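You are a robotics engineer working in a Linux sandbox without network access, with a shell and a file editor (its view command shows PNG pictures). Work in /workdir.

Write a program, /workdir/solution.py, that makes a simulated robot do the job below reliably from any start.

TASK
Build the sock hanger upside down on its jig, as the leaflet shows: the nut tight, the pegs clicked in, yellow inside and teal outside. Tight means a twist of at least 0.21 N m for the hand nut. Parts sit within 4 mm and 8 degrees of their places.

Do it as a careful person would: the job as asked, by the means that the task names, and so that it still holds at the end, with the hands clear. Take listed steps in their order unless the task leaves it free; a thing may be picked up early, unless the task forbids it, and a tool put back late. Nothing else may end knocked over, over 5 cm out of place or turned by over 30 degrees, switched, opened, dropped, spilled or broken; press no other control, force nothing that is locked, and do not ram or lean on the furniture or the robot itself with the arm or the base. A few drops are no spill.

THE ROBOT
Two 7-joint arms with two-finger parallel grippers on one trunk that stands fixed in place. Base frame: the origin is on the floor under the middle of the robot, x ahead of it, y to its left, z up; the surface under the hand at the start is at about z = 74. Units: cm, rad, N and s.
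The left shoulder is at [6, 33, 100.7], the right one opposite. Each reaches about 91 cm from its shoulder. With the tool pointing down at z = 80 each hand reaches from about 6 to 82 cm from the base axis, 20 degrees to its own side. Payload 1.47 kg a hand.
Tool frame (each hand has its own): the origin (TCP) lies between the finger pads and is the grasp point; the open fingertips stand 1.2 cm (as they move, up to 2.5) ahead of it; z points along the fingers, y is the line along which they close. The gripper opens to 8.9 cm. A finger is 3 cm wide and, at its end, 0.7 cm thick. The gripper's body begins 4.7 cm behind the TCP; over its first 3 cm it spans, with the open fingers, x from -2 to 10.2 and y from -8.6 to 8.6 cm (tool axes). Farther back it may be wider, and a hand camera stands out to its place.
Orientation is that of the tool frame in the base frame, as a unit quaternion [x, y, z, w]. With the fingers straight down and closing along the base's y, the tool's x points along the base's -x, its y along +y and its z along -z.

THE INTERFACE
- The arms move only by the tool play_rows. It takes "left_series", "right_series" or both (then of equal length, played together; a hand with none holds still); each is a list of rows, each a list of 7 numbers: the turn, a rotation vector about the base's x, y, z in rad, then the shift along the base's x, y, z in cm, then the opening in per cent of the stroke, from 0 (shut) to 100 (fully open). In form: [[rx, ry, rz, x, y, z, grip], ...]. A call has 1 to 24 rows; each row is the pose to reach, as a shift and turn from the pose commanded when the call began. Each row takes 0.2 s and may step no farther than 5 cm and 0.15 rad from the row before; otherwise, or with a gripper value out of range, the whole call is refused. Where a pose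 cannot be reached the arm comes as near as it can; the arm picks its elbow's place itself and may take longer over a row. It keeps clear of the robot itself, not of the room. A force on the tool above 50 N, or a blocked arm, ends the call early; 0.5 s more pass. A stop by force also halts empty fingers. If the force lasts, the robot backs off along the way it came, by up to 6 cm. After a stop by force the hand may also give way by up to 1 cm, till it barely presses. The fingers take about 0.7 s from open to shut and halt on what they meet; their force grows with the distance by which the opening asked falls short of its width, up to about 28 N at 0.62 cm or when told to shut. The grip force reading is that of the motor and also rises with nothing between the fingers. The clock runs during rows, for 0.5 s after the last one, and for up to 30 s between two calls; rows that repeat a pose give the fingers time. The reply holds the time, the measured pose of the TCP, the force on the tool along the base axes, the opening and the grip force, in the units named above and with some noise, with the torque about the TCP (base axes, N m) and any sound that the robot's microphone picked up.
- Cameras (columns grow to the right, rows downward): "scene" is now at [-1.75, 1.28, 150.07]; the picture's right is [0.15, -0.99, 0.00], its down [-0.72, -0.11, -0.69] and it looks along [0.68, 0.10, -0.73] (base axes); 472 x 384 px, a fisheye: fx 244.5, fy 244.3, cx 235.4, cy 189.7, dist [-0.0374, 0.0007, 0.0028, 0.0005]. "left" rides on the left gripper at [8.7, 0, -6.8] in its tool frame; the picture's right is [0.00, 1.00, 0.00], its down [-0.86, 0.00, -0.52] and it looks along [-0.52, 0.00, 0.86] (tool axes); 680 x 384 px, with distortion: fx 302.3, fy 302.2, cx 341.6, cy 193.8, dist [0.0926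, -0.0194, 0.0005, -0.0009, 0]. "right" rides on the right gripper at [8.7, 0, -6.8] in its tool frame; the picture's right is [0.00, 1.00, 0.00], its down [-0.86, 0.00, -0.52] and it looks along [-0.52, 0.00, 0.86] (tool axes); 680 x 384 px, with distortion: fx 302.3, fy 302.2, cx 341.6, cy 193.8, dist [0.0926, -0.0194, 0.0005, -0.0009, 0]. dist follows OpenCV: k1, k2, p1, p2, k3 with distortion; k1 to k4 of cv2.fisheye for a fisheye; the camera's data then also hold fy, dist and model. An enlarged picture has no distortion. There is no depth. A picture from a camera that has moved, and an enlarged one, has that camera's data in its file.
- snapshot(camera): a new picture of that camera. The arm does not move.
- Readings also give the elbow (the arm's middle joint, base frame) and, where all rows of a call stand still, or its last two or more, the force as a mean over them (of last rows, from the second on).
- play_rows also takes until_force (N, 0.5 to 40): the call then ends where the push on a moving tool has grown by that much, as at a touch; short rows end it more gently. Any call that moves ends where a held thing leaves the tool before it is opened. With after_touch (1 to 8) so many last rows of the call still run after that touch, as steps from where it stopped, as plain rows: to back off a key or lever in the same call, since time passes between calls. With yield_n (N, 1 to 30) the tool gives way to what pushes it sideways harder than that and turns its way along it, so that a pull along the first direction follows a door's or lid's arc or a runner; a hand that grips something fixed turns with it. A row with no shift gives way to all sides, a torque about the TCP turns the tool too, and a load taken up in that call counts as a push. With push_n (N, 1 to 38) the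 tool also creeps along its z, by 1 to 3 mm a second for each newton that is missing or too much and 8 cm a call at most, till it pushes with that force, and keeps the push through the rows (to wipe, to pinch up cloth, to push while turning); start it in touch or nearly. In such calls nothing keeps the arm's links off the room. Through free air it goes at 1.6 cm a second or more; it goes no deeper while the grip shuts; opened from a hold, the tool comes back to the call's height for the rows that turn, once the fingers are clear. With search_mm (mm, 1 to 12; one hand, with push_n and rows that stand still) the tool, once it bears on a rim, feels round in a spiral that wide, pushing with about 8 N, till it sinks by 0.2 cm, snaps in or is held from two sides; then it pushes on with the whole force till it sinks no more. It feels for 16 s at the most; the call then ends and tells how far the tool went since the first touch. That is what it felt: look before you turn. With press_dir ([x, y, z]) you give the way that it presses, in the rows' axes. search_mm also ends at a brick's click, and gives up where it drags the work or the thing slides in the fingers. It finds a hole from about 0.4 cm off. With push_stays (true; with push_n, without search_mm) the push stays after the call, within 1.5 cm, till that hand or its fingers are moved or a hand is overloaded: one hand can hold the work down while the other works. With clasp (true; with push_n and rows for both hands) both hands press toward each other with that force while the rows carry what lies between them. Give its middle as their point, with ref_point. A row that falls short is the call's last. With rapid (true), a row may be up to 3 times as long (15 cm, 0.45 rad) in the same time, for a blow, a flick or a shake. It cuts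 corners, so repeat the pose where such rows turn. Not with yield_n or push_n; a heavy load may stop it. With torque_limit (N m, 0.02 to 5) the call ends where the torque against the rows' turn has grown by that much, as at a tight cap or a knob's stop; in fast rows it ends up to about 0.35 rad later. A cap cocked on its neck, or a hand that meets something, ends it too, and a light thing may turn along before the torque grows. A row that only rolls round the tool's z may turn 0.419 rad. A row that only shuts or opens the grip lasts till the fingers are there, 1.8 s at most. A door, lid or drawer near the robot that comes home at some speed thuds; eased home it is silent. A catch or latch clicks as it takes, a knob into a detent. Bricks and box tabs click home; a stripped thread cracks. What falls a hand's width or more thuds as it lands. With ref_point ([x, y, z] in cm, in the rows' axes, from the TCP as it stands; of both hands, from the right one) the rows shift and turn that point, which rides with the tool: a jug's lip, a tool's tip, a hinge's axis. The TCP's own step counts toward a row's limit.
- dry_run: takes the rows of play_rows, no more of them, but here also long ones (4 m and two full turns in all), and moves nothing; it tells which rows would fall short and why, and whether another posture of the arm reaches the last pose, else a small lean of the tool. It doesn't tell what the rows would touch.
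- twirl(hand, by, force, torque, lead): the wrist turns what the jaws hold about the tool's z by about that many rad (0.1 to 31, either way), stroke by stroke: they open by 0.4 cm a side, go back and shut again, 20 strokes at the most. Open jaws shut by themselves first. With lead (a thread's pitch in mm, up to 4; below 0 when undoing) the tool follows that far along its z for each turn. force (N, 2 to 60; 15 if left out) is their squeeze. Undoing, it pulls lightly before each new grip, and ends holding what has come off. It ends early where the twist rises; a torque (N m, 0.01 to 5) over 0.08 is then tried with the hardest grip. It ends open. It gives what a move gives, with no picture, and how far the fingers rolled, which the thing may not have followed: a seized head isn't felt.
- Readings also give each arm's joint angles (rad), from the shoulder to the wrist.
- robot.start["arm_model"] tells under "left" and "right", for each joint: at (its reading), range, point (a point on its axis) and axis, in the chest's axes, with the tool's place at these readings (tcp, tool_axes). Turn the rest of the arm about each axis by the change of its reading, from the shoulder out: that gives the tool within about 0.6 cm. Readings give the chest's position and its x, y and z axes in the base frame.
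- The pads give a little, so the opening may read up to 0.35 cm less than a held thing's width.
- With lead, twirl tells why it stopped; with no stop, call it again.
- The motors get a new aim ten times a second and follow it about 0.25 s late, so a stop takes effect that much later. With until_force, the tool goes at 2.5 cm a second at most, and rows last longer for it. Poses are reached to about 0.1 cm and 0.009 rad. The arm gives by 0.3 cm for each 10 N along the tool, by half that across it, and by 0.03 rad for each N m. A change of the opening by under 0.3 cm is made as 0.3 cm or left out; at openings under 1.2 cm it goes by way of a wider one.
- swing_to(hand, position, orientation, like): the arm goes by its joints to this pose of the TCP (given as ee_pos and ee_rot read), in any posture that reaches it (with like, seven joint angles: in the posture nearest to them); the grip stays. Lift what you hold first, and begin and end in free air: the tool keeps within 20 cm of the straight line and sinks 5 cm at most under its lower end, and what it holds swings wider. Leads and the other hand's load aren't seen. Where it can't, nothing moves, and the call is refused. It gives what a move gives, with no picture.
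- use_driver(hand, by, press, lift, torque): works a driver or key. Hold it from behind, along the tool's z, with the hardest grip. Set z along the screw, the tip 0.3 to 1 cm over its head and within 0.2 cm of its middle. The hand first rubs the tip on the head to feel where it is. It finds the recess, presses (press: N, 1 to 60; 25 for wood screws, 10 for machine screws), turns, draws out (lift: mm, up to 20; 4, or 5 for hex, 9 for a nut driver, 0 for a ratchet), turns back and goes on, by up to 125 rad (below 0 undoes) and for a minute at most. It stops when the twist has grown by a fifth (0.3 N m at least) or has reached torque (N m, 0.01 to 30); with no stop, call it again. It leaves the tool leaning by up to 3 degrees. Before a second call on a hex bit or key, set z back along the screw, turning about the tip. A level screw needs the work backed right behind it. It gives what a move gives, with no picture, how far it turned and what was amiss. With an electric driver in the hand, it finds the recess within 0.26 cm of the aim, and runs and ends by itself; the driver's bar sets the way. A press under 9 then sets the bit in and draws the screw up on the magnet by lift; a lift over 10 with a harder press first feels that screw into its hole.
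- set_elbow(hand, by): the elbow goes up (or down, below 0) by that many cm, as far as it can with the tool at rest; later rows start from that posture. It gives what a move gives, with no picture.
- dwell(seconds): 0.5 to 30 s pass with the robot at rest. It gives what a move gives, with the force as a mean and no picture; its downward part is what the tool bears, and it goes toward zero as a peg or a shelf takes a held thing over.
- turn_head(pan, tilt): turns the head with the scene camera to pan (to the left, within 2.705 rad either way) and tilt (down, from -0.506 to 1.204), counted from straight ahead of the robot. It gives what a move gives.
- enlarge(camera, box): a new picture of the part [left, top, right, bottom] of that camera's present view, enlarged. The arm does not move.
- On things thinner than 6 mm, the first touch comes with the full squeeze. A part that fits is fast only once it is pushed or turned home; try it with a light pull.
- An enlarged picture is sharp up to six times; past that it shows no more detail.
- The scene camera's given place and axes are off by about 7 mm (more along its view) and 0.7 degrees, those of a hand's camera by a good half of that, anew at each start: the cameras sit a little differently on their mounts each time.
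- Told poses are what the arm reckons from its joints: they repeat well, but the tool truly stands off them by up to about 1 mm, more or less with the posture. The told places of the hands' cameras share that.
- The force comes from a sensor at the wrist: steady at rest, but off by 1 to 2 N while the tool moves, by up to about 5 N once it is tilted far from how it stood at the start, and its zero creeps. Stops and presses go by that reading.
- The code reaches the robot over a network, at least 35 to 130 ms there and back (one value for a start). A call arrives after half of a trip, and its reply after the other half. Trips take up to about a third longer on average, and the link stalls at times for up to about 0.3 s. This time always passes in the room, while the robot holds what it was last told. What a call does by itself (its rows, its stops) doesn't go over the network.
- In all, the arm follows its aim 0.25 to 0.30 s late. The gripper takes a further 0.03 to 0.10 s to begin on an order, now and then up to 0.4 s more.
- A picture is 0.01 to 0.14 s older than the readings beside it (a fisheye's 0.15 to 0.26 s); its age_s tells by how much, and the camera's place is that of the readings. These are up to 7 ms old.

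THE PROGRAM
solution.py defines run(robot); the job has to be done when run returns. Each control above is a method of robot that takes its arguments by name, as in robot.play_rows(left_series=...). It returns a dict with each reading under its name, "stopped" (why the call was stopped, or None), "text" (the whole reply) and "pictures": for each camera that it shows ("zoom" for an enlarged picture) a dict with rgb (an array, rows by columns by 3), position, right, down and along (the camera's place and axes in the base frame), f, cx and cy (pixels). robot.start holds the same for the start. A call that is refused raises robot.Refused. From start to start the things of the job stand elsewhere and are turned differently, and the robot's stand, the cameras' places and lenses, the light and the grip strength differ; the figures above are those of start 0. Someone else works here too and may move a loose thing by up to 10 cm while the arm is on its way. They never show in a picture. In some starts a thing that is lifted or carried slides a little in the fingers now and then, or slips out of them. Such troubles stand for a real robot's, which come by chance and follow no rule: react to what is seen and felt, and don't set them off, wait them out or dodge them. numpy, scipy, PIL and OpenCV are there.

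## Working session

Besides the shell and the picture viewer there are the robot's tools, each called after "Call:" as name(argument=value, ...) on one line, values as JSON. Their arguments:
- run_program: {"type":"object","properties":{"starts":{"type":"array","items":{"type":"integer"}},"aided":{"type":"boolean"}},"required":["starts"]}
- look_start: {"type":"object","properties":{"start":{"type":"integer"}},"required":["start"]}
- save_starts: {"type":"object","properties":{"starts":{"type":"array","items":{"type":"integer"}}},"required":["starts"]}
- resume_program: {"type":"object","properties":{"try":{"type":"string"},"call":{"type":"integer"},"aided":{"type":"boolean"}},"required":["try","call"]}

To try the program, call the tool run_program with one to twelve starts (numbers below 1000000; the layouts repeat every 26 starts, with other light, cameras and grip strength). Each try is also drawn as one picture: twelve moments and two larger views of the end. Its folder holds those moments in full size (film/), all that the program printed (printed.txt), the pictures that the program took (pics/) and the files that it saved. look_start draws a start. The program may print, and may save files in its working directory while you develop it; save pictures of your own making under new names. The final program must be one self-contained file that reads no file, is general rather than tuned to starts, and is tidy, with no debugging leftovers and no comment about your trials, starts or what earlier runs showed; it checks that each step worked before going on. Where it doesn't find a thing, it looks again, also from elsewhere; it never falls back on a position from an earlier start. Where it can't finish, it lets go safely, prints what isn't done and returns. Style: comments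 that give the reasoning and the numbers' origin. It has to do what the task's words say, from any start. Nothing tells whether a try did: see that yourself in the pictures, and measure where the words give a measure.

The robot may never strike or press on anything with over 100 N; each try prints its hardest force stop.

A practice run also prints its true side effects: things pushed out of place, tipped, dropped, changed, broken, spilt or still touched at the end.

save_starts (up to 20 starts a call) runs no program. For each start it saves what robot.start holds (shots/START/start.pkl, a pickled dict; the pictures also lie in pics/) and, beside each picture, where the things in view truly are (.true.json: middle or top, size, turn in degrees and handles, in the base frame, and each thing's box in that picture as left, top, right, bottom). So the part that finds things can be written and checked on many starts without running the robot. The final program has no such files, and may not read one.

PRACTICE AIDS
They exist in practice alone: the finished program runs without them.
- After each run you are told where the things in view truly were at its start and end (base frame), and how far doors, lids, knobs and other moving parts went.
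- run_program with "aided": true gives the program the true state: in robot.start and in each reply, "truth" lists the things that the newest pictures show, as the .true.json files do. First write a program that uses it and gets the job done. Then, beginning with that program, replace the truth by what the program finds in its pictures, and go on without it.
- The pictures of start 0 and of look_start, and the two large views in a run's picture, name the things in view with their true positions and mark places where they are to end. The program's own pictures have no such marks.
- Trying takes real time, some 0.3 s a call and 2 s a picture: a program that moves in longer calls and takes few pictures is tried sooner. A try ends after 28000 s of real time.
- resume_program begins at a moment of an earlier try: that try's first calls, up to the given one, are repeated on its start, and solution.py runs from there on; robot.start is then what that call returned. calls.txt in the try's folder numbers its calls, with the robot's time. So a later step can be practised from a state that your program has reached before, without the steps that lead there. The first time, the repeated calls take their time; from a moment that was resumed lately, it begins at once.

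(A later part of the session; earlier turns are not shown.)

View /workdir/my/m.png

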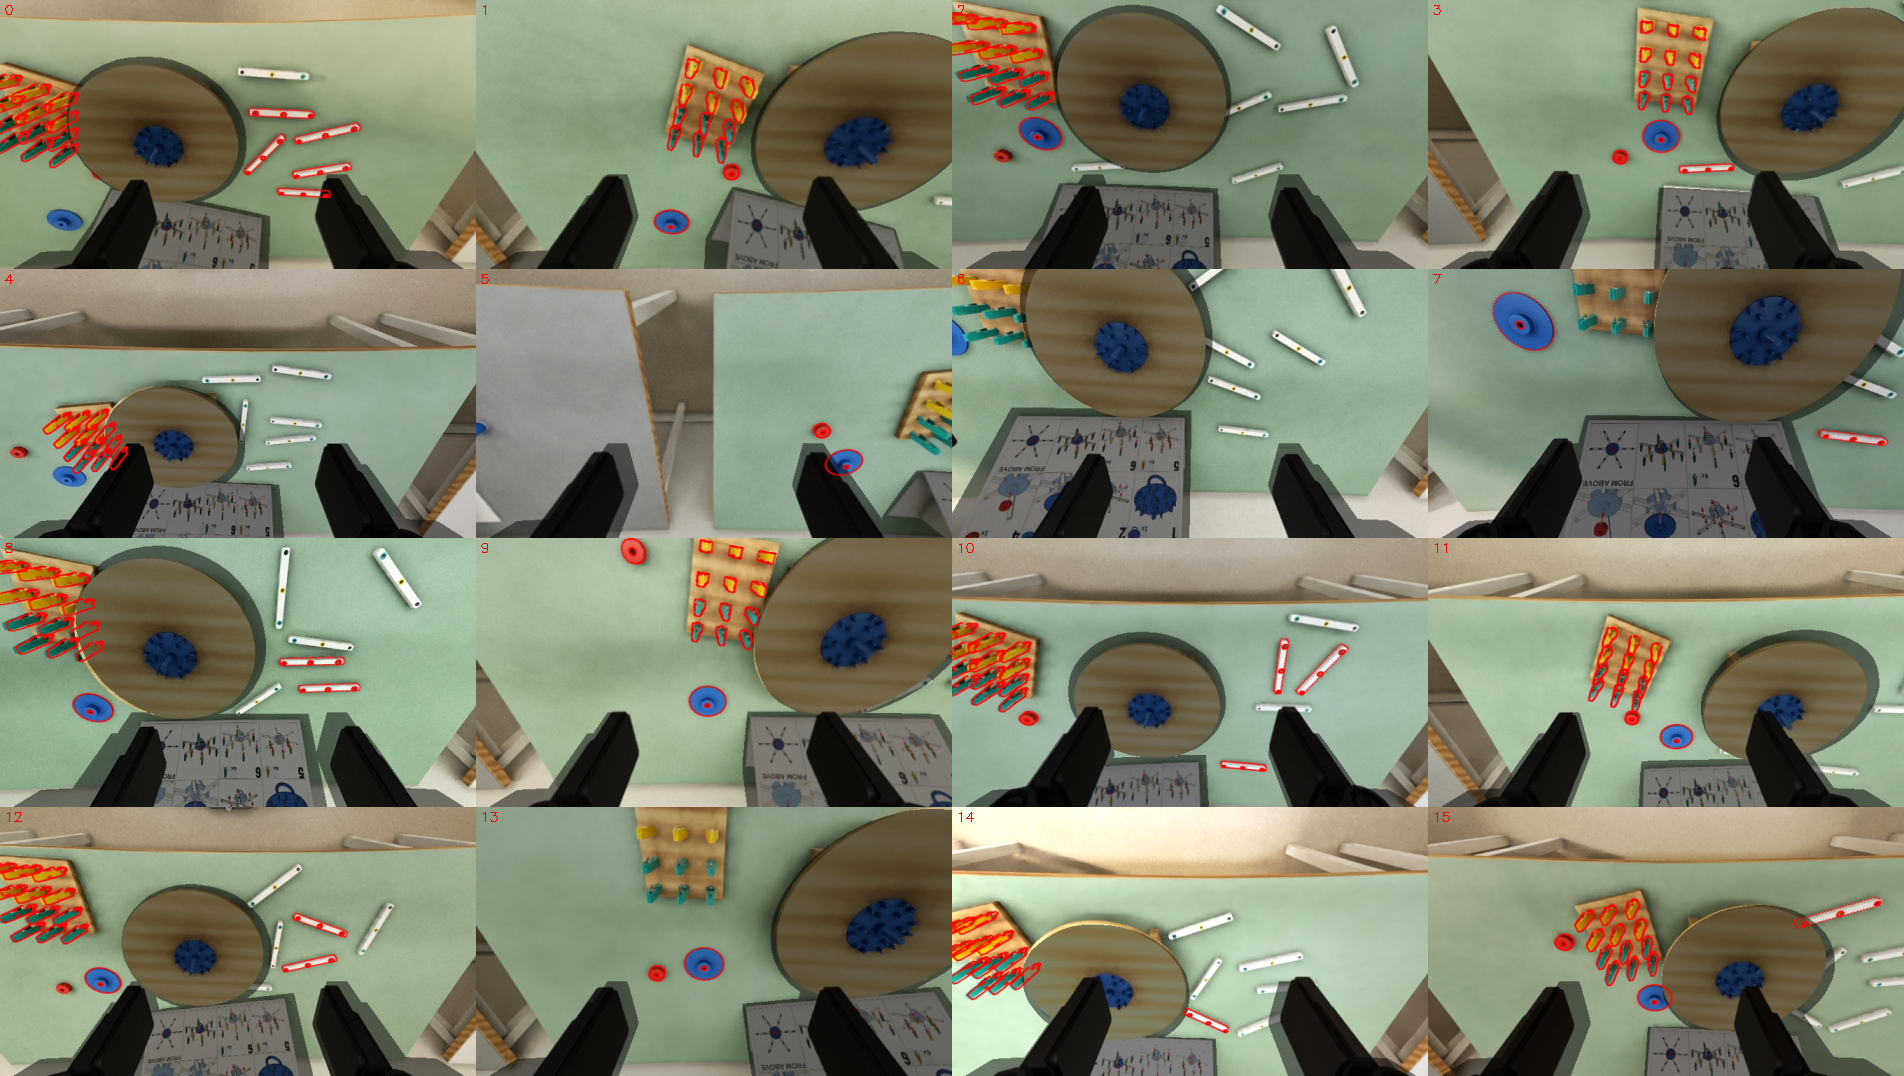

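```bash
cd /workdir && ls -la && cat build.sh rec.py && wc -l src/*.py && cat src/a_head.py src/b_view.py
```

```text
total 200
drwxr-xr-x  9 agent agent  4096 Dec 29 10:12 .
drwxr-xr-x 22 root  root   4096 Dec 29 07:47 ..
drwxr-xr-x  2 agent agent  4096 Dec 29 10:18 __pycache__
-rw-r--r--  1 agent agent  2113 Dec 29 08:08 base.py
-rwxr-xr-x  1 agent agent   166 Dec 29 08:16 build.sh
-rw-r--r--  1 agent agent  2363 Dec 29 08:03 cal1.py
-rw-r--r--  1 agent agent  1441 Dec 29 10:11 dev.py
-rw-r--r--  1 agent agent  2146 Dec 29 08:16 ex1.py
-rw-r--r--  1 agent agent  1892 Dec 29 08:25 ex2.py
-rw-r--r--  1 agent agent  2682 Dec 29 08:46 ex3.py
-rw-r--r--  1 agent agent  1994 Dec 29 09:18 ex4.py
-rw-r--r--  1 agent agent  1904 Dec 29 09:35 ex5.py
-rw-r--r--  1 agent agent   483 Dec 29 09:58 ex6.py
-rw-r--r--  1 agent agent  1144 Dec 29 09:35 exlib.py
-rw-r--r--  1 agent agent  2219 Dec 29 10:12 feas.py
-rw-r--r--  1 agent agent  1630 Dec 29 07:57 geo.py
-rw-r--r--  1 agent agent  1141 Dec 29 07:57 lay.py
-rw-r--r--  1 agent agent  2075 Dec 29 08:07 lay2.py
-rw-r--r--  1 agent agent 44577 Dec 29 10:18 lib.py
-rw-r--r--  1 agent agent   806 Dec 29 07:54 mont.py
drwxr-xr-x  2 agent agent  4096 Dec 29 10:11 my
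drwxr-xr-x  2 agent agent  4096 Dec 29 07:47 pics
-rw-r--r--  1 agent agent   732 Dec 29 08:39 rec.py
drwxr-xr-x 14 agent agent  4096 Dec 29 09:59 runs
drwxr-xr-x 34 agent agent  4096 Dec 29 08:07 shots
-rw-r--r--  1 agent agent 44577 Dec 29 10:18 solution.py
drwxr-xr-x  2 agent agent  4096 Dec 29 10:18 src
drwxr-xr-x  3 agent agent  4096 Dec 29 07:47 start0
-rw-r--r--  1 agent agent  1695 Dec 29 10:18 t.py
-rw-r--r--  1 agent agent   460 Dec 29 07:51 tools_show.py
#!/bin/bash
# usage: build.sh [extra dev file ...]
cd /workdir; cat src/[a-m]_*.py "$@" > solution.py; cat src/[a-m]_*.py > lib.py; python3 -m py_compile solution.py


import pickle as _pk, traceback as _tb, time as _tm
class Rec:
    def __init__(s,robot): s._r=robot; s.start=robot.start; s.Refused=robot.Refused; s.log=[('start',{},robot.start)]; s.fill()
    def fill(s):
        s.start=dict(s.start); P=s.start['pictures']=dict(s.start.get('pictures') or {})
        for c in ('left','right','scene'):
            if c not in P: P[c]=s._r.snapshot(camera=c)['pictures'][c]
    def __getattr__(s,name):
        f=getattr(s._r,name)
        def g(**k):
            r=f(**k); s.log.append((name,k,r)); return r
        return g
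_run=run
def run(robot):
    robot=Rec(robot)
    try: _run(robot)
    except Exception: print(_tb.format_exc())
    finally: _pk.dump(robot.log,open('log.pkl','wb'))
  121 src/a_head.py
  182 src/b_view.py
  216 src/c_hand.py
  109 src/d_parts.py
   90 src/e_jig.py
  130 src/f_spot.py
  848 total
"""Builds the sock hanger upside down on its jig: six arms, the locking disc, the hand nut, the yellow and the teal pegs.

Lengths are cm, angles rad, forces N; poses are 4x4 matrices in the base frame unless a name says otherwise.
The hanger's arms are called bars here, to tell them from the robot's arms.
"""
import copy
import itertools

import cv2
import numpy as np
from scipy.ndimage import gaussian_filter1d, map_coordinates
from scipy.spatial.transform import Rotation

# ---------------------------------------------------------------- sizes of the kit, measured in its pictures and by touch
TABLE = 74.0
JIG_TOP, JIG_RADIUS, JIG_THICK = 81.65, 15.5, 1.3
HUB_RADIUS = 4.68                                    # of the jig's opening; the hub lies flush in it and can spin
PIN_CIRCLE, PIN_HEIGHT = 2.7, 1.25
RIB_END, RIB_HEIGHT = 4.6, 1.0
STUD_HEIGHT = 4.65
# A bar's frame: origin on its upper face over the pin's hole, x toward the sockets.
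BAR_FROM, BAR_TO, BAR_WIDTH, BAR_HEIGHT = -0.65, 13.05, 1.2, 1.4
SOCKET = {'yellow': 5.8, 'teal': 11.8}
PIN_HOLE_RADIUS, SOCKET_RADIUS, RING_RADIUS = 0.385, 0.3, 0.52
# The disc's and the nut's frames: origin in the middle of the upper face.
DISC_RADIUS, DISC_PLATE, DISC_HEIGHT, BOSS_RADIUS, DISC_BORE = 4.4, 0.4, 1.6, 1.5, 0.55
NUT_RADIUS, NUT_HEIGHT, NUT_BORE = 1.62, 1.4, 0.52
# A peg's frame: origin at the stem's tip, z up the peg, x across its two levers.
PEG_HEIGHT, PEG_THICK, PEG_PLUG = 7.3, 1.2, 0.8
PEG_IN_RACK = TABLE + 0.7
RACK_PITCH, RACK_SIZE = (4.5, 4.2), (12.8, 15.8, 1.5)
# The leaflet's frame: origin in the middle of its front foot, x toward its back.
LEAFLET_WIDTH, LEAFLET_HEIGHT, LEAFLET_SETBACK, LEAFLET_DEPTH = 42.0, 26.6, 14.1, 19.0

# ---------------------------------------------------------------- the robot, from its description and its arm model
STROKE = 8.9
UPPER_ARM, FOREARM, WRIST_OFFSET, WRIST_TO_TCP = 29.77, 35.12, 7.6, 24.68
FINGERS_DOWN = np.diag([-1.0, 1.0, -1.0, 1.0])
CAMERA_MOUNT = np.array([[0, -0.8559, -0.5171, 8.7], [1, 0, 0, 0], [0, -0.5171, 0.8559, -6.84], [0, 0, 0, 1]])
UP = np.array([0.0, 0.0, 1.0])


class Trouble(Exception):
    """A step did not work out; the caller tidies up, looks again and tries anew."""


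# ---------------------------------------------------------------- poses
def shift(x=0.0, y=0.0, z=0.0):
    pose = np.eye(4)
    pose[:3, 3] = x, y, z
    return pose


def turn(x=0.0, y=0.0, z=0.0):
    pose = np.eye(4)
    pose[:3, :3] = Rotation.from_rotvec([x, y, z]).as_matrix()
    return pose


def nudge(six):
    """A small change of pose: a shift, then a turn."""
    return shift(*six[:3]) @ turn(*six[3:6])


def shifts(offsets):
    poses = np.tile(np.eye(4), (len(offsets), 1, 1))
    poses[:, :3, 3] = offsets
    return poses


def turns(vectors):
    poses = np.tile(np.eye(4), (len(vectors), 1, 1))
    poses[:, :3, :3] = Rotation.from_rotvec(vectors).as_matrix()
    return poses


def inverse(pose):
    return np.linalg.inv(pose)


def carry(pose, points):
    """Points given in a pose's frame, in the frame that the pose is given in; takes stacks of poses too."""
    return np.asarray(points, float) @ np.swapaxes(pose[..., :3, :3], -1, -2) + pose[..., None, :3, 3]


def unit(vectors):
    return vectors / np.maximum(np.linalg.norm(vectors, axis=-1, keepdims=True), 1e-9)


def heading(pose):
    return np.arctan2(pose[1, 0], pose[0, 0])


def turn_between(start, end):
    return Rotation.from_matrix(end[:3, :3] @ start[:3, :3].T).as_rotvec()


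def distance(a, b):
    return float(np.linalg.norm(a[:3, 3] - b[:3, 3]))


def spokes(count):
    angles = np.arange(count) * 2 * np.pi / count
    return np.stack([np.cos(angles), np.sin(angles), np.zeros(count)], 1)


def grid(*axes):
    return np.array(list(itertools.product(*axes)), float)


def sheet(middle, half, cell):
    """A level square of points round middle: x grows with the row, y with the column."""
    steps = cell * np.arange(-round(half / cell), round(half / cell) + 1)
    return np.asarray(middle, float) + np.stack(np.meshgrid(steps, steps, [0.0], indexing='ij'), -1)[:, :, 0]


def line(start, end, spacing=1.0):
    start, end = np.asarray(start, float), np.asarray(end, float)
    return np.linspace(start, end, int(np.ceil(np.linalg.norm(end - start) / spacing)) + 1)


# ---------------------------------------------------------------- pictures
class View:
    """A picture and the camera that took it; a hand's picture also keeps the tool's pose."""

    def __init__(self, picture, tool=None, mount=None, opening=STROKE):
        self.rgb = np.asarray(picture['rgb'], np.float32)
        self.focal = np.array([picture['f'], picture.get('fy', picture['f'])], float)
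        self.centre = np.array([picture['cx'], picture['cy']], float)
        self.fisheye = picture.get('model') == 'fisheye'
        self.dist = np.array(picture.get('dist', np.zeros(5)), float)
        self.pose = np.eye(4)
        self.pose[:3, :3] = Rotation.from_matrix(np.column_stack([picture[k] for k in ('right', 'down', 'along')])).as_matrix()
        self.pose[:3, 3] = picture['position']
        self.tool, self.hidden = None, np.zeros(self.rgb.shape[:2], np.float32)
        if tool is not None:
            # The camera's axes are told to more digits than the tool's, and they ride with it.
            self.tool = self.pose @ inverse(CAMERA_MOUNT)
            self.tool[:3, 3] = tool[:3, 3]
            self.pose = self.tool @ mount
            self.hidden = self.cover([carry(self.tool, piece) for piece in finger_pieces(opening)])

    @property
    def eye(self):
        return self.pose[:3, 3]

    def project(self, points, camera=None):
        """Pixels of points; far outside the picture for what lies behind or beside the lens."""
        camera = self.pose if camera is None else camera
        local = (np.asarray(points, float) - camera[:3, 3]) @ camera[:3, :3]
        flat = local[..., :2] / np.maximum(local[..., 2:], 1e-3)
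        square = np.maximum((flat ** 2).sum(-1, keepdims=True), 1e-12)
        if self.fisheye:
            angle = np.arctan(np.sqrt(square))
            bent = flat * angle * np.polyval([*self.dist[::-1], 1.0], angle ** 2) / np.sqrt(square)
        else:
            k1, k2, p1, p2, k3 = self.dist
            square = np.minimum(square, 3.0)         # the lens polynomial folds back beyond the picture's corners
            x, y = flat[..., :1], flat[..., 1:]
            bent = flat * (1 + k1 * square + k2 * square ** 2 + k3 * square ** 3) + np.concatenate(
                [2 * p1 * x * y + p2 * (square + 2 * x * x), p1 * (square + 2 * y * y) + 2 * p2 * x * y], -1)
        return np.where(local[..., 2:] > 0.1, bent * self.focal + self.centre, -1e4)

    def inside(self, pixels, border=1.0):
        height, width = self.rgb.shape[:2]
        return ((pixels >= border) & (pixels <= [width - 1 - border, height - 1 - border])).all(-1)

    def shows(self, points):
        """Which points are in the picture and not hidden."""
        pixels = self.project(points)
        return self.inside(pixels, 2) & (self.sample(self.hidden, pixels) == 0)

    def cover(self, pieces):
        """A mask of the picture: 1 where these convex pieces lie, each given by its corners."""
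        mask = np.zeros(self.rgb.shape[:2], np.float32)
        for piece in pieces:
            # Lines between all corners are drawn in short steps, since the lens bends them and some pass behind it.
            pairs = piece[np.array(list(itertools.combinations(range(len(piece)), 2)))] if len(piece) <= 8 else piece[:, None]
            points = np.linspace(pairs[:, 0], pairs[:, -1], 25 if len(piece) <= 8 else 1).reshape(-1, 3)
            pixels = self.project(points[(points - self.eye) @ self.pose[:3, 2] > 1.0])
            if len(pixels) > 2:
                cv2.fillConvexPoly(mask, cv2.convexHull(np.clip(pixels, -2e4, 2e4).round().astype(np.int32)), 1.0)
        return mask

    def behind(self, pieces, border=2):
        """The same picture, with what lies behind these pieces counted as hidden, as what is behind the fingers is."""
        view = copy.copy(self)
        view.hidden = np.maximum(self.hidden, cv2.dilate(self.cover(pieces), np.ones((2 * border + 1,) * 2)))
        return view

    def tint(self, name):
        """From 0 to 1, how much each pixel has this colour; by ratios to green, which shade leaves alone."""
        red, green, blue = np.moveaxis(np.log(self.rgb + 10), -1, 0)
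        warm, cool = red - green, blue - green
        margins = {'blue': lambda: np.minimum(cool - 0.28, cool - warm - 0.7) / 0.2,
                   'red': lambda: (warm - 0.72) / 0.25,
                   'yellow': lambda: np.minimum(-cool - 1.1, 0.75 - warm) / 0.4,
                   'teal': lambda: np.minimum(-warm - 0.5, 0.25 - cool) / 0.25,
                   'wood': lambda: np.minimum(np.minimum(warm - 0.04, 0.7 - warm) / 0.06, np.minimum(-cool - 0.2, cool + 1.1) / 0.1),
                   'table': lambda: np.minimum(np.minimum(-warm - 0.04, warm + 0.5) / 0.08, (0.15 - cool) / 0.1)}
        return np.clip(0.5 + margins[name](), 0, 1)

    @staticmethod
    def sample(channel, pixels):
        return map_coordinates(channel, [pixels[..., 1], pixels[..., 0]], order=1, mode='constant')

    def read(self, channel, points):
        return self.sample(channel, self.project(points))

    def plan(self, channel, points):
        """A channel laid out on a level grid of points, and where the picture shows them."""
        pixels = self.project(points).astype(np.float32)
        shown = self.inside(pixels) & (cv2.remap(self.hidden, pixels, None, cv2.INTER_LINEAR) == 0)
        return cv2.remap(channel, pixels, None, cv2.INTER_LINEAR), shown


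class Edge:
    """Sample points on an edge of a part; going outward over it, the given mix of red, green and blue rises."""

    def __init__(self, points, along, outward, mix):
        self.points = np.asarray(points, float)
        self.along = np.broadcast_to(along, self.points.shape)
        self.outward = np.broadcast_to(outward, self.points.shape)
        self.mix = np.asarray(mix, np.float32)

    @classmethod
    def circle(cls, centre, radius, mix, count=48):
        rays = spokes(count)
        return cls(np.asarray(centre) + radius * rays, np.cross(UP, rays), rays, mix)

    @classmethod
    def straight(cls, start, end, outward, mix, spacing=0.2):
        return cls(line(start, end, spacing), unit(np.subtract(end, start, dtype=float)), outward, mix)

    def only(self, keep):
        return Edge(self.points[keep], self.along[keep], self.outward[keep], self.mix)

    def find(self, view, pose, span, least=12.0):
        """Searches across the edge, span cm either way, for a step of at least so many grey levels.

        Gives the model points that have one, the pixels where it is, the normals there, and cm per pixel.
        """
        points = carry(pose, self.points)
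        pixels = view.project(points)
        along = unit(view.project(carry(pose, self.points + 0.02 * self.along)) - pixels)
        normals = along[:, ::-1] * [1, -1]
        outward = view.project(carry(pose, self.points + 0.02 * self.outward)) - pixels
        normals = normals * np.sign((outward * normals).sum(1))[:, None]
        scale = np.linalg.norm(points - view.eye, axis=1) / view.focal[0]
        reach = max(3.0, span / np.median(scale)) if len(scale) else 3.0
        steps = np.arange(-reach - 2, reach + 2.01, 0.5)
        track = pixels[:, None] + normals[:, None] * steps[:, None]
        profile = view.sample(view.rgb @ self.mix, np.clip(track, 0, np.array(view.rgb.shape[1::-1]) - 1))
        slope = 8 * gaussian_filter1d(profile, 2.0, axis=1, order=1)          # about the height of a sharp step
        best = slope.argmax(1)
        rows, peak = np.arange(len(best)), np.clip(best, 1, len(steps) - 2)
        before, top, after = slope[rows, peak - 1], slope[rows, peak], slope[rows, peak + 1]
        offset = steps[peak] + 0.25 * (before - after) / np.minimum(before - 2 * top + after, -1e-6)
        found = pixels + normals * offset[:, None]
        good = view.shows(points) & view.inside(found, 2) & (top > least) & (abs(offset) < reach + 1)
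        return self.points[good], found[good], normals[good], scale[good]


def solve(misses, values, spread, noise):
    """Robust Gauss-Newton. spread is each unknown's prior about zero; misses much larger than noise count for little."""
    values, count = np.array(values, float), len(spread)
    for _ in range(6):
        miss = misses(values)
        slopes = np.column_stack([(misses(values + 1e-4 * np.eye(count)[k]) - miss) / 1e-4 for k in range(count)])
        weights = 1 / (noise ** 2 + miss ** 2) / 6    # neighbouring samples share their errors, so six count as one
        prior = np.diag(1 / np.square(spread))
        values -= np.linalg.solve(slopes.T @ (slopes * weights[:, None]) + prior, slopes.T @ (weights * miss) + prior @ values)
    return values


def fit(views, edges, pose, spread, spans, frame=None):
    """Moves a thing's pose till its edges lie on those in the pictures; edges(view, pose) lists what a view can show.

    spread is the shift and turn to be expected in the given frame, by default along the base's axes at the pose.
    Gives the pose, and for each kind of edge that is in view the share of its samples that lie on a step.
    """
    frame = shift(*pose[:3, 3]) if frame is None else frame
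    local, six = inverse(frame) @ pose, np.zeros(6)
    for span in spans:
        seen, place = [], frame @ nudge(six) @ local
        for view in views:
            for index, edge in enumerate(edges(view, place)):
                seen.append((view, index, view.shows(carry(place, edge.points)).sum(), *edge.find(view, place, span)))
        if sum(len(item[3]) for item in seen) < 10:
            return pose, np.zeros(1)

        def misses(values):
            moved = frame @ nudge(values) @ local
            return [((view.project(carry(moved, points)) - found) * normals).sum(1) * scale
                    for view, _, _, points, found, normals, scale in seen]

        six = solve(lambda values: np.concatenate(misses(values)), six, np.maximum(spread, 1e-5), span / 4)
    kinds = [item[1] for item in seen]
    wanted = np.bincount(kinds, [item[2] for item in seen])
    met = np.bincount(kinds, [(abs(miss) < max(span, 0.12)).sum() for miss in misses(six)])
    return frame @ nudge(six) @ local, (met / np.maximum(wanted, 1))[wanted >= min(8, wanted.max())]
```

```bash
cd /workdir && cat src/c_hand.py src/d_parts.py
```

```text
# ---------------------------------------------------------------- what the hand must keep clear of
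class Box:
    def __init__(self, pose, low, high):
        self.pose = pose @ shift(*np.add(low, high) / 2)
        self.half = np.subtract(high, low) / 2
        self.middle, self.size = self.pose[:3, 3], np.linalg.norm(self.half)

    def gap(self, points):
        over = abs((points - self.middle) @ self.pose[:3, :3]) - self.half
        return np.linalg.norm(np.maximum(over, 0), axis=-1) + np.minimum(over.max(-1), 0)


class Easel(Box):
    """The leaflet: a box with its front cut back along the printed face."""

    def __init__(self, pose):
        super().__init__(pose, (0, -LEAFLET_WIDTH / 2, 0), (LEAFLET_DEPTH, LEAFLET_WIDTH / 2, LEAFLET_HEIGHT))
        self.foot, self.normal = pose[:3, 3], pose[:3, :3] @ unit(np.array([-LEAFLET_HEIGHT, 0, LEAFLET_SETBACK]))

    def gap(self, points):
        """It topples at a touch and its place is known less well than the jig's, so it counts 0.5 cm larger."""
        return np.maximum(super().gap(points), (points - self.foot) @ self.normal) - 0.5


class Drum:
    """An upright cylinder."""

    def __init__(self, centre, radius, low, high):
        self.middle, self.half = np.array([centre[0], centre[1], (low + high) / 2]), np.array([radius, (high - low) / 2])
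        self.size = np.linalg.norm(self.half)

    def gap(self, points):
        local = points - self.middle
        over = np.stack([np.hypot(local[..., 0], local[..., 1]), abs(local[..., 2])], -1) - self.half
        return np.linalg.norm(np.maximum(over, 0), axis=-1) + np.minimum(over.max(-1), 0)


def clearance(points, solids):
    """For each point, the gap to the nearest solid, or to the table, which fingertips may come 0.15 cm nearer to."""
    gap = np.minimum(points[..., 2] - TABLE + 0.15, 5.0)
    for solid in solids:
        near = ((points - solid.middle) ** 2).sum(-1) < (solid.size + 5.0) ** 2
        gap[near] = np.minimum(gap[near], solid.gap(points[near]))
    return gap


def tip_ahead(opening):
    """How far the fingertips stand ahead of the TCP: they swing on links 5.47 cm long, farthest out at 1.8 cm open."""
    return 2.52 - 5.47 + np.sqrt(5.47 ** 2 - (opening / 2 - 0.9) ** 2)


def hand_points(opening):
    """Points on the hand's skin in the tool frame, from its side views, and the gap that each has to keep."""
    side, tip = opening / 2, tip_ahead(opening)
    knuckle, elbow = (side + 1.75, tip - 4.6), (5.3 + 0.38 * opening, -4.1 - 0.035 * opening ** 2)
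    finger = np.vstack([grid(np.linspace(-1.5, 1.5, 5), [side + 0.1, side + 0.78], [tip, tip - 1, tip - 2.5, tip - 4]),
                        grid([-0.9, 0, 0.9], [side + 1.35], [tip - 1, tip - 2.2, tip - 3.4])])
    link = np.vstack([line((x, *start), (x, *end)) for x in (-0.9, 0.9)
                      for start, end in ((knuckle, elbow), (elbow, (5.1, -9.0)))])
    body = [grid([-half, 0, half] if z > -5 else [-half, half], np.linspace(-5.15, 5.15, 8), [z])
            for z, half in ((-4.7, 2.1), (-6.2, 2.3), (-8, 2.6), (-10, 2.9), (-12.5, 3.3), (-15.5, 3.75))]
    body += [grid([-1.5, 0, 1.5], [-5.15, 5.15], [-6.2, -8, -10, -12.5, -15.5]),
             grid([-5.5, -4.3], [-1.6, 0, 1.6], [-8, -10, -12])]                       # the box on the hand's back
    body += [line((start[0], y, start[1]), (end[0], y, end[1]), 1.3) for y in (-1.3, 0, 1.3)
             for start, end in (((7.3, -7.4), (9.5, -6.2)), ((9.5, -6.2), (11, -8.8)), ((3.6, -11.5), (7.3, -8.8)))]  # camera
    body += [radius * spokes(12) + [0, 0, z] for radius, z in ((5.4, -17), (6, -21), (7, -25), (7, -30))]   # wrist
    parts = [finger, finger * [1, -1, 1], link, link * [1, -1, 1], np.vstack(body)]
    return np.vstack(parts), np.concatenate([np.full(len(part), gap) for part, gap in zip(parts, (0.22, 0.22, 0.35, 0.35, 0.45))])


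def finger_pieces(opening):
    """What the hand's camera sees of the fingers, as convex pieces in the tool frame, a little enlarged."""
    side, tip = opening / 2, tip_ahead(opening)
    pieces = [grid([-1.55, 1.55], [side - 0.08, side + 0.85], [tip + 0.1, tip - 5.0]),
              grid([-1.1, 1.1], [side, side + 1.45], [tip - 0.8, tip - 5.0]),
              np.vstack([grid([-1.2, 1.2], [side + 0.3, side + 2.4], [tip - 3.4]), grid([-1.2, 1.2], [side + 1.5, 5.9 + 0.38 * opening], [-5.5])])]
    return pieces + [piece * [1, -1, 1] for piece in pieces]


def room_for(poses, opening, solids):
    """For each tool pose, by how much the hand keeps more than its gaps."""
    points, gaps = hand_points(opening)
    return (clearance(carry(poses, points), solids) - gaps).min(-1)


# ---------------------------------------------------------------- a hand
class Hand:
    def __init__(self, robot, side):
        self.robot, self.side = robot, side
        self.sign = 1 if side == 'left' else -1
        self.shoulder = np.add(robot.start['chest position'], robot.start['arm_model'][side]['point'][1])
        self.mount, self.calibrated = CAMERA_MOUNT, False
        self.load = np.zeros((0, 3))                 # points of what it holds, in the tool frame
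        self.note(robot.start)
        self.opening = self.width                    # as asked for; width is as read

    def note(self, reply):
        self.reply = reply
        self.pose = shift(*reply[self.side + '_ee_pos'])
        self.pose[:3, :3] = Rotation.from_quat(reply[self.side + '_ee_rot']).as_matrix()
        self.width = reply[self.side + '_grip_width']
        self.joints = np.array(reply[self.side + '_joint angles'])
        self.force = np.array(reply.get(self.side + '_mean force', reply[self.side + '_contact_force']), float)
        return reply

    # ---- reach
    def slack(self, poses):
        """For each tool pose, the cm that the arm has to spare with its elbow up; below zero it is out of reach.

        The last joint cannot turn the camera past the forearm, so a wedge round that direction counts as out of reach.
        The elbow leans outward, which moves the wedge by about 0.4 rad.
        """
        axis = poses[..., :3, 2]
        back = self.shoulder - (poses[..., :3, 3] - WRIST_TO_TCP * axis)
        along = (back * axis).sum(-1)
        across = back - along[..., None] * axis
        span = np.hypot(np.linalg.norm(across, axis=-1) - WRIST_OFFSET, along)
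        spin = np.arctan2((np.cross(poses[..., :3, 0], unit(across)) * axis).sum(-1), (poses[..., :3, 0] * unit(across)).sum(-1))
        wedge = abs((spin + 0.4 * self.sign + np.pi) % (2 * np.pi) - np.pi) - 0.55
        return np.minimum(np.minimum(UPPER_ARM + FOREARM - span, span - 15.0), 30 * wedge)

    def coordinates(self, pose):
        """Range, bearing and height from the shoulder, the tool's lean, and its spin counted so as to keep off the wedge."""
        x, y = pose[:2, 3] - self.shoulder[:2]
        bearing = np.arctan2(y, x)
        normal = np.cross(-UP, pose[:3, 2])
        lean = unit(normal) * np.arccos(np.clip(-pose[2, 2], -1, 1))
        spin = heading(turn(*-lean) @ pose @ FINGERS_DOWN) - bearing
        return np.array([np.hypot(x, y), bearing, pose[2, 3], *lean[:2], (spin + 0.4 * self.sign) % (2 * np.pi) - 0.4 * self.sign])

    def pose_at(self, coordinates):
        reach, bearing, z, lean_x, lean_y, spin = coordinates
        place = shift(*(self.shoulder[:2] + reach * np.array([np.cos(bearing), np.sin(bearing)])), z)
        return place @ turn(lean_x, lean_y) @ turn(z=spin + bearing) @ FINGERS_DOWN

    # ---- moves
    def rows(self, poses):
        return [[*map(float, turn_between(self.pose, pose)), *map(float, pose[:3, 3] - self.pose[:3, 3]),
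                 float(np.clip(100 * self.opening / STROKE, 0, 100))] for pose in poses]

    def play(self, poses, **options):
        """Plays poses as rows, twenty to a call so that no call turns by half a turn; ends at the first stop."""
        for first in range(0, len(poses), 20):
            self.note(self.robot.play_rows(**{self.side + '_series': self.rows(poses[first:first + 20])}, **options))
            if self.reply['stopped']:
                break
        return self.reply['stopped']

    def move(self, goal, step=2.0, rest=0, **options):
        """Goes in a straight line, step cm to a row."""
        twist, way = turn_between(self.pose, goal), goal[:3, 3] - self.pose[:3, 3]
        count = int(max(1, np.ceil(np.linalg.norm(way) / step), np.ceil(np.linalg.norm(twist) / 0.12)))
        poses = []
        for part in np.arange(1, count + 1) / count:
            poses.append(turn(*twist * part) @ self.pose)
            poses[-1][:3, 3] = self.pose[:3, 3] + way * part
        return self.play(poses + [goal] * rest, **options)

    def grip(self, opening):
        self.opening = opening
        return self.play([self.pose] * 2)

    def route(self, goal, solids):
        """The lowest way to a pose that the arm reaches and that keeps 1.5 cm more than the hand's gaps, else the best."""
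        start, end = self.coordinates(self.pose), self.coordinates(goal)
        points, gaps = hand_points(max(self.opening, self.width))
        points, gaps = np.vstack([points, self.load]), np.r_[gaps, np.zeros(len(self.load))]
        best = (-np.inf, None)
        for rise, draw in sorted(grid([0, 3, 6, 10, 14, 19, 25], [0, 3, 7, 12, 18]).tolist(), key=sum):
            corners = [start, start.copy(), end.copy(), end]
            for corner in corners[1:3]:
                corner[0] = min(corner[0], max(start[0], end[0], 55.0) - draw)
                corner[2] = max(corner[2], min(start[2], end[2]) + rise)
            poses = []
            for a, b in zip(corners, corners[1:]):
                length = np.hypot(np.hypot(b[0] - a[0], max(a[0], b[0]) * (b[1] - a[1])), b[2] - a[2])
                angle = np.linalg.norm([b[3] - a[3], b[4] - a[4], b[5] - a[5] + b[1] - a[1]])
                count = int(np.ceil(max(length / 4.0, angle / 0.125) - 0.01))
                poses += [self.pose_at(a + (b - a) * k / (2 * count)) for k in range(1, 2 * count + 1)]
            poses = np.array([self.pose] + poses)
            room, slack = (clearance(carry(poses, points), solids) - gaps).min(1), self.slack(poses)
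            # Near its two ends the way need only be as free as those are.
            ends = [np.linalg.norm(poses[:, :3, 3] - poses[k, :3, 3], axis=1) for k in (0, -1)]
            need = np.minimum(1.5, np.minimum(room[0] + 0.1 * ends[0], room[-1] + 0.1 * ends[1]) - 0.05)
            merit = min((room - need).min(), slack.min() - min(0.5, slack[0], slack[-1]) + 0.1)
            if merit >= 0:
                return list(poses[2::2])
            if (room >= np.minimum(need, 0.2)).all() and merit > best[0]:
                best = merit, list(poses[2::2])
        if best[0] < -1.5:
            raise Trouble('no free way')
        return best[1]

    def travel(self, goal, solids):
        stopped = self.play(self.route(goal, solids))
        if not stopped and (distance(self.pose, goal) > 0.3 or np.linalg.norm(turn_between(self.pose, goal)) > 0.03):
            stopped = self.move(goal)
        if stopped or distance(self.pose, goal) > 0.6:
            raise Trouble(stopped or 'out of reach')

    # ---- pictures
    def look(self):
        return View(self.robot.snapshot(camera=self.side)['pictures'][self.side], self.pose, self.mount, self.width)

    def zoom(self, points):
        """An enlarged picture of these points; past six times it would show no more."""
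        lens = View(self.robot.start['pictures'][self.side])
        pixels = lens.project(points, self.pose @ self.mount)
        size = np.array(lens.rgb.shape[1::-1])
        low, high = np.clip(pixels.min(0), 0, size), np.clip(pixels.max(0), 0, size)
        half = np.maximum((high - low) / 2, size / 12)
        middle = np.clip((low + high) / 2, half, size - half)
        box = [int(value) for value in np.r_[middle - half, middle + half]]
        return View(self.robot.enlarge(camera=self.side, box=box)['pictures']['zoom'], self.pose, self.mount, self.width)


# ---------------------------------------------------------------- the loose parts
def barrel(radius, low, high, count=24):
    return np.vstack([radius * spokes(count) + z * UP for z in (low, high)])


def rounded_box(low, high, cut):
    corners, middle = grid(*zip(low, high)), np.add(low, high) / 2
    return np.vstack([corners - cut * np.sign(corners - middle) * (1 - axis) for axis in np.eye(3)])


def prism(*corners):
    """A piece of a peg, from its outline in x and z."""
    return np.array([(x, y, z) for x, z in corners for y in (-PEG_THICK / 2, PEG_THICK / 2)])


class Kind:
    """A part's shape and looks.

    pieces are convex, each given by its corners. Going outward over the part's outline the mix of red, green and blue
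    rises. circles are the edges of holes and rings in its upper face. pinches are the ways to take it, each as the
    point between the pads, the line along which they close, the width, and a cost.
    """

    def __init__(self, name, tint, mix, pieces, circles, pinches, spacing=0.2):
        self.name, self.tint, self.mix, self.pieces, self.circles, self.pinches = name, tint, mix, pieces, circles, pinches
        self.spacing = spacing
        self.corners = np.vstack(pieces)
        self.low, self.high = self.corners.min(0), self.corners.max(0)
        self.middle = (self.low + self.high) / 2

    def at(self, pose):
        return [carry(pose, piece) for piece in self.pieces]

    def outline(self, view, pose):
        eye = carry(inverse(pose), [view.eye])[0]
        axes = pose[:3, :3].T @ view.pose[:3, :3]
        points, along, inner = [], [], []
        for piece in self.pieces:
            local = (piece - eye) @ axes
            hull = piece[cv2.convexHull((local[:, :2] / np.maximum(local[:, 2:], 0.1)).astype(np.float32), returnPoints=False)[:, 0]]
            sides = np.roll(hull, -1, 0) - hull
            reach = np.r_[0, np.cumsum(np.linalg.norm(sides, axis=1))]
            marks = np.arange(self.spacing / 2, reach[-1], self.spacing)
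            which = np.searchsorted(reach, marks) - 1
            along.append(unit(sides[which]))
            points.append(hull[which] + along[-1] * (marks - reach[which])[:, None])
            inner.append(points[-1] - piece.mean(0))
        points, along, inner = np.vstack(points), np.vstack(along), np.vstack(inner)
        outward = unit(np.cross(along, points - eye))
        outward *= np.sign((outward * inner).sum(1))[:, None]
        beyond = points + outward * 2.5 * np.linalg.norm(points - eye, axis=1)[:, None] / view.focal[0]
        return Edge(points, along, outward, self.mix).only(view.read(view.cover(self.at(pose)), carry(pose, beyond)) < 0.5)

    def edges(self, view, pose):
        facing = unit(view.eye - carry(pose, [self.middle])[0]) @ pose[:3, 2] > 0.3
        return [self.outline(view, pose)] + (self.circles if facing else [])

    def resting(self, point, turned, level):
        """The pose, turned so, with its middle over the point and its lowest corner on the level."""
        pose = turned @ shift(*-self.middle)
        return shift(point[0], point[1], level - carry(pose, self.corners)[:, 2].min()) @ pose


X, Y = np.eye(3)[:2]
RINGS = {'yellow': Edge.circle((SOCKET['yellow'], 0, 0), RING_RADIUS, (0, 0, 1), 24),
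         'teal': Edge.circle((SOCKET['teal'], 0, 0), RING_RADIUS, (1, 0, 0), 24)}
# A bar is best held just outside the hub's ribs: near the hole, so that a push on the pin has little leverage on the grip.
BAR = Kind('bar', None, (-0.7, 0, -0.7), [rounded_box((BAR_FROM, -BAR_WIDTH / 2, -BAR_HEIGHT), (BAR_TO, BAR_WIDTH / 2, 0), 0.12)],
           [Edge.circle((0, 0, 0), PIN_HOLE_RADIUS, (1, 0, 0), 24), *RINGS.values()],
           [((x, 0, -BAR_HEIGHT / 2), axis, width, 0.12 * abs(x - 4.5))
            for x in np.arange(0.5, 13) for axis, width in ((Y, BAR_WIDTH), (UP, BAR_HEIGHT))], spacing=0.5)
DISC = Kind('disc', 'blue', (0.7, 0, -0.7),
            [barrel(DISC_RADIUS, -DISC_HEIGHT, DISC_PLATE - DISC_HEIGHT, 48), barrel(BOSS_RADIUS, -DISC_HEIGHT, 0)],
            [Edge.circle((0, 0, 0), DISC_BORE, (0, 0, 1), 24)],
            [((0, 0, -0.7), axis, 2 * BOSS_RADIUS, 0) for axis in spokes(24)[:12]], spacing=0.4)
NUT = Kind('nut', 'red', (-0.7, 0.7, 0), [barrel(NUT_RADIUS, -NUT_HEIGHT, 0)], [Edge.circle((0, 0, 0), NUT_BORE, (1, 0, 0), 24)],
           [((0, 0, -NUT_HEIGHT / 2), axis, 2 * NUT_RADIUS, 0) for axis in spokes(24)[:12]] + [((0, 0, -NUT_HEIGHT / 2), UP, NUT_HEIGHT, 0)])
# Plug, collar, rod, the two levers, and the jaws with their nearly parallel waist.
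PEG_PIECES = [barrel(0.275, 0, PEG_PLUG, 12), barrel(0.55, PEG_PLUG, 1.3, 16), barrel(0.18, 1.3, 4.4, 8),
              *[prism((side * 0.92, 1.78), (side * 0.7, 1.75), (side * 0.28, 4.45), (side * 0.61, 4.45)) for side in (-1, 1)],
              prism((-0.61, 4.4), (-0.57, 6.0), (-0.3, PEG_HEIGHT), (0.3, PEG_HEIGHT), (0.57, 6.0), (0.61, 4.4))]
PEG_PINCHES = [((x, 0, 5.4), Y, PEG_THICK, 0.7 * abs(x)) for x in (0, -0.5, 0.5, -1, 1)] + [((0, 0, 5.2), X, 1.2, 1.5)]
PEGS = {tint: Kind(tint + ' peg', tint, mix, PEG_PIECES, [], PEG_PINCHES)
        for tint, mix in (('yellow', (-0.4, 0, 1)), ('teal', (1, -0.6, 0)))}


class Part:
    """A part and where it is; range is how far the camera was that saw it there."""

    def __init__(self, kind, pose, range=0.0):
        self.kind, self.pose, self.range = kind, pose, range

    @property
    def middle(self):
        return carry(self.pose, [self.kind.middle])[0]

    @property
    def upright(self):
        return self.pose[2, 2] > 0.9

    def pieces(self):
        return self.kind.at(self.pose)

    def solids(self):
        if self.kind in (DISC, NUT) and self.upright:
            return [Drum(piece.mean(0), np.ptp(piece[:, 0]) / 2, piece[:, 2].min(), piece[:, 2].max()) for piece in self.pieces()]
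        return [Box(self.pose, self.kind.low, self.kind.high)]
```

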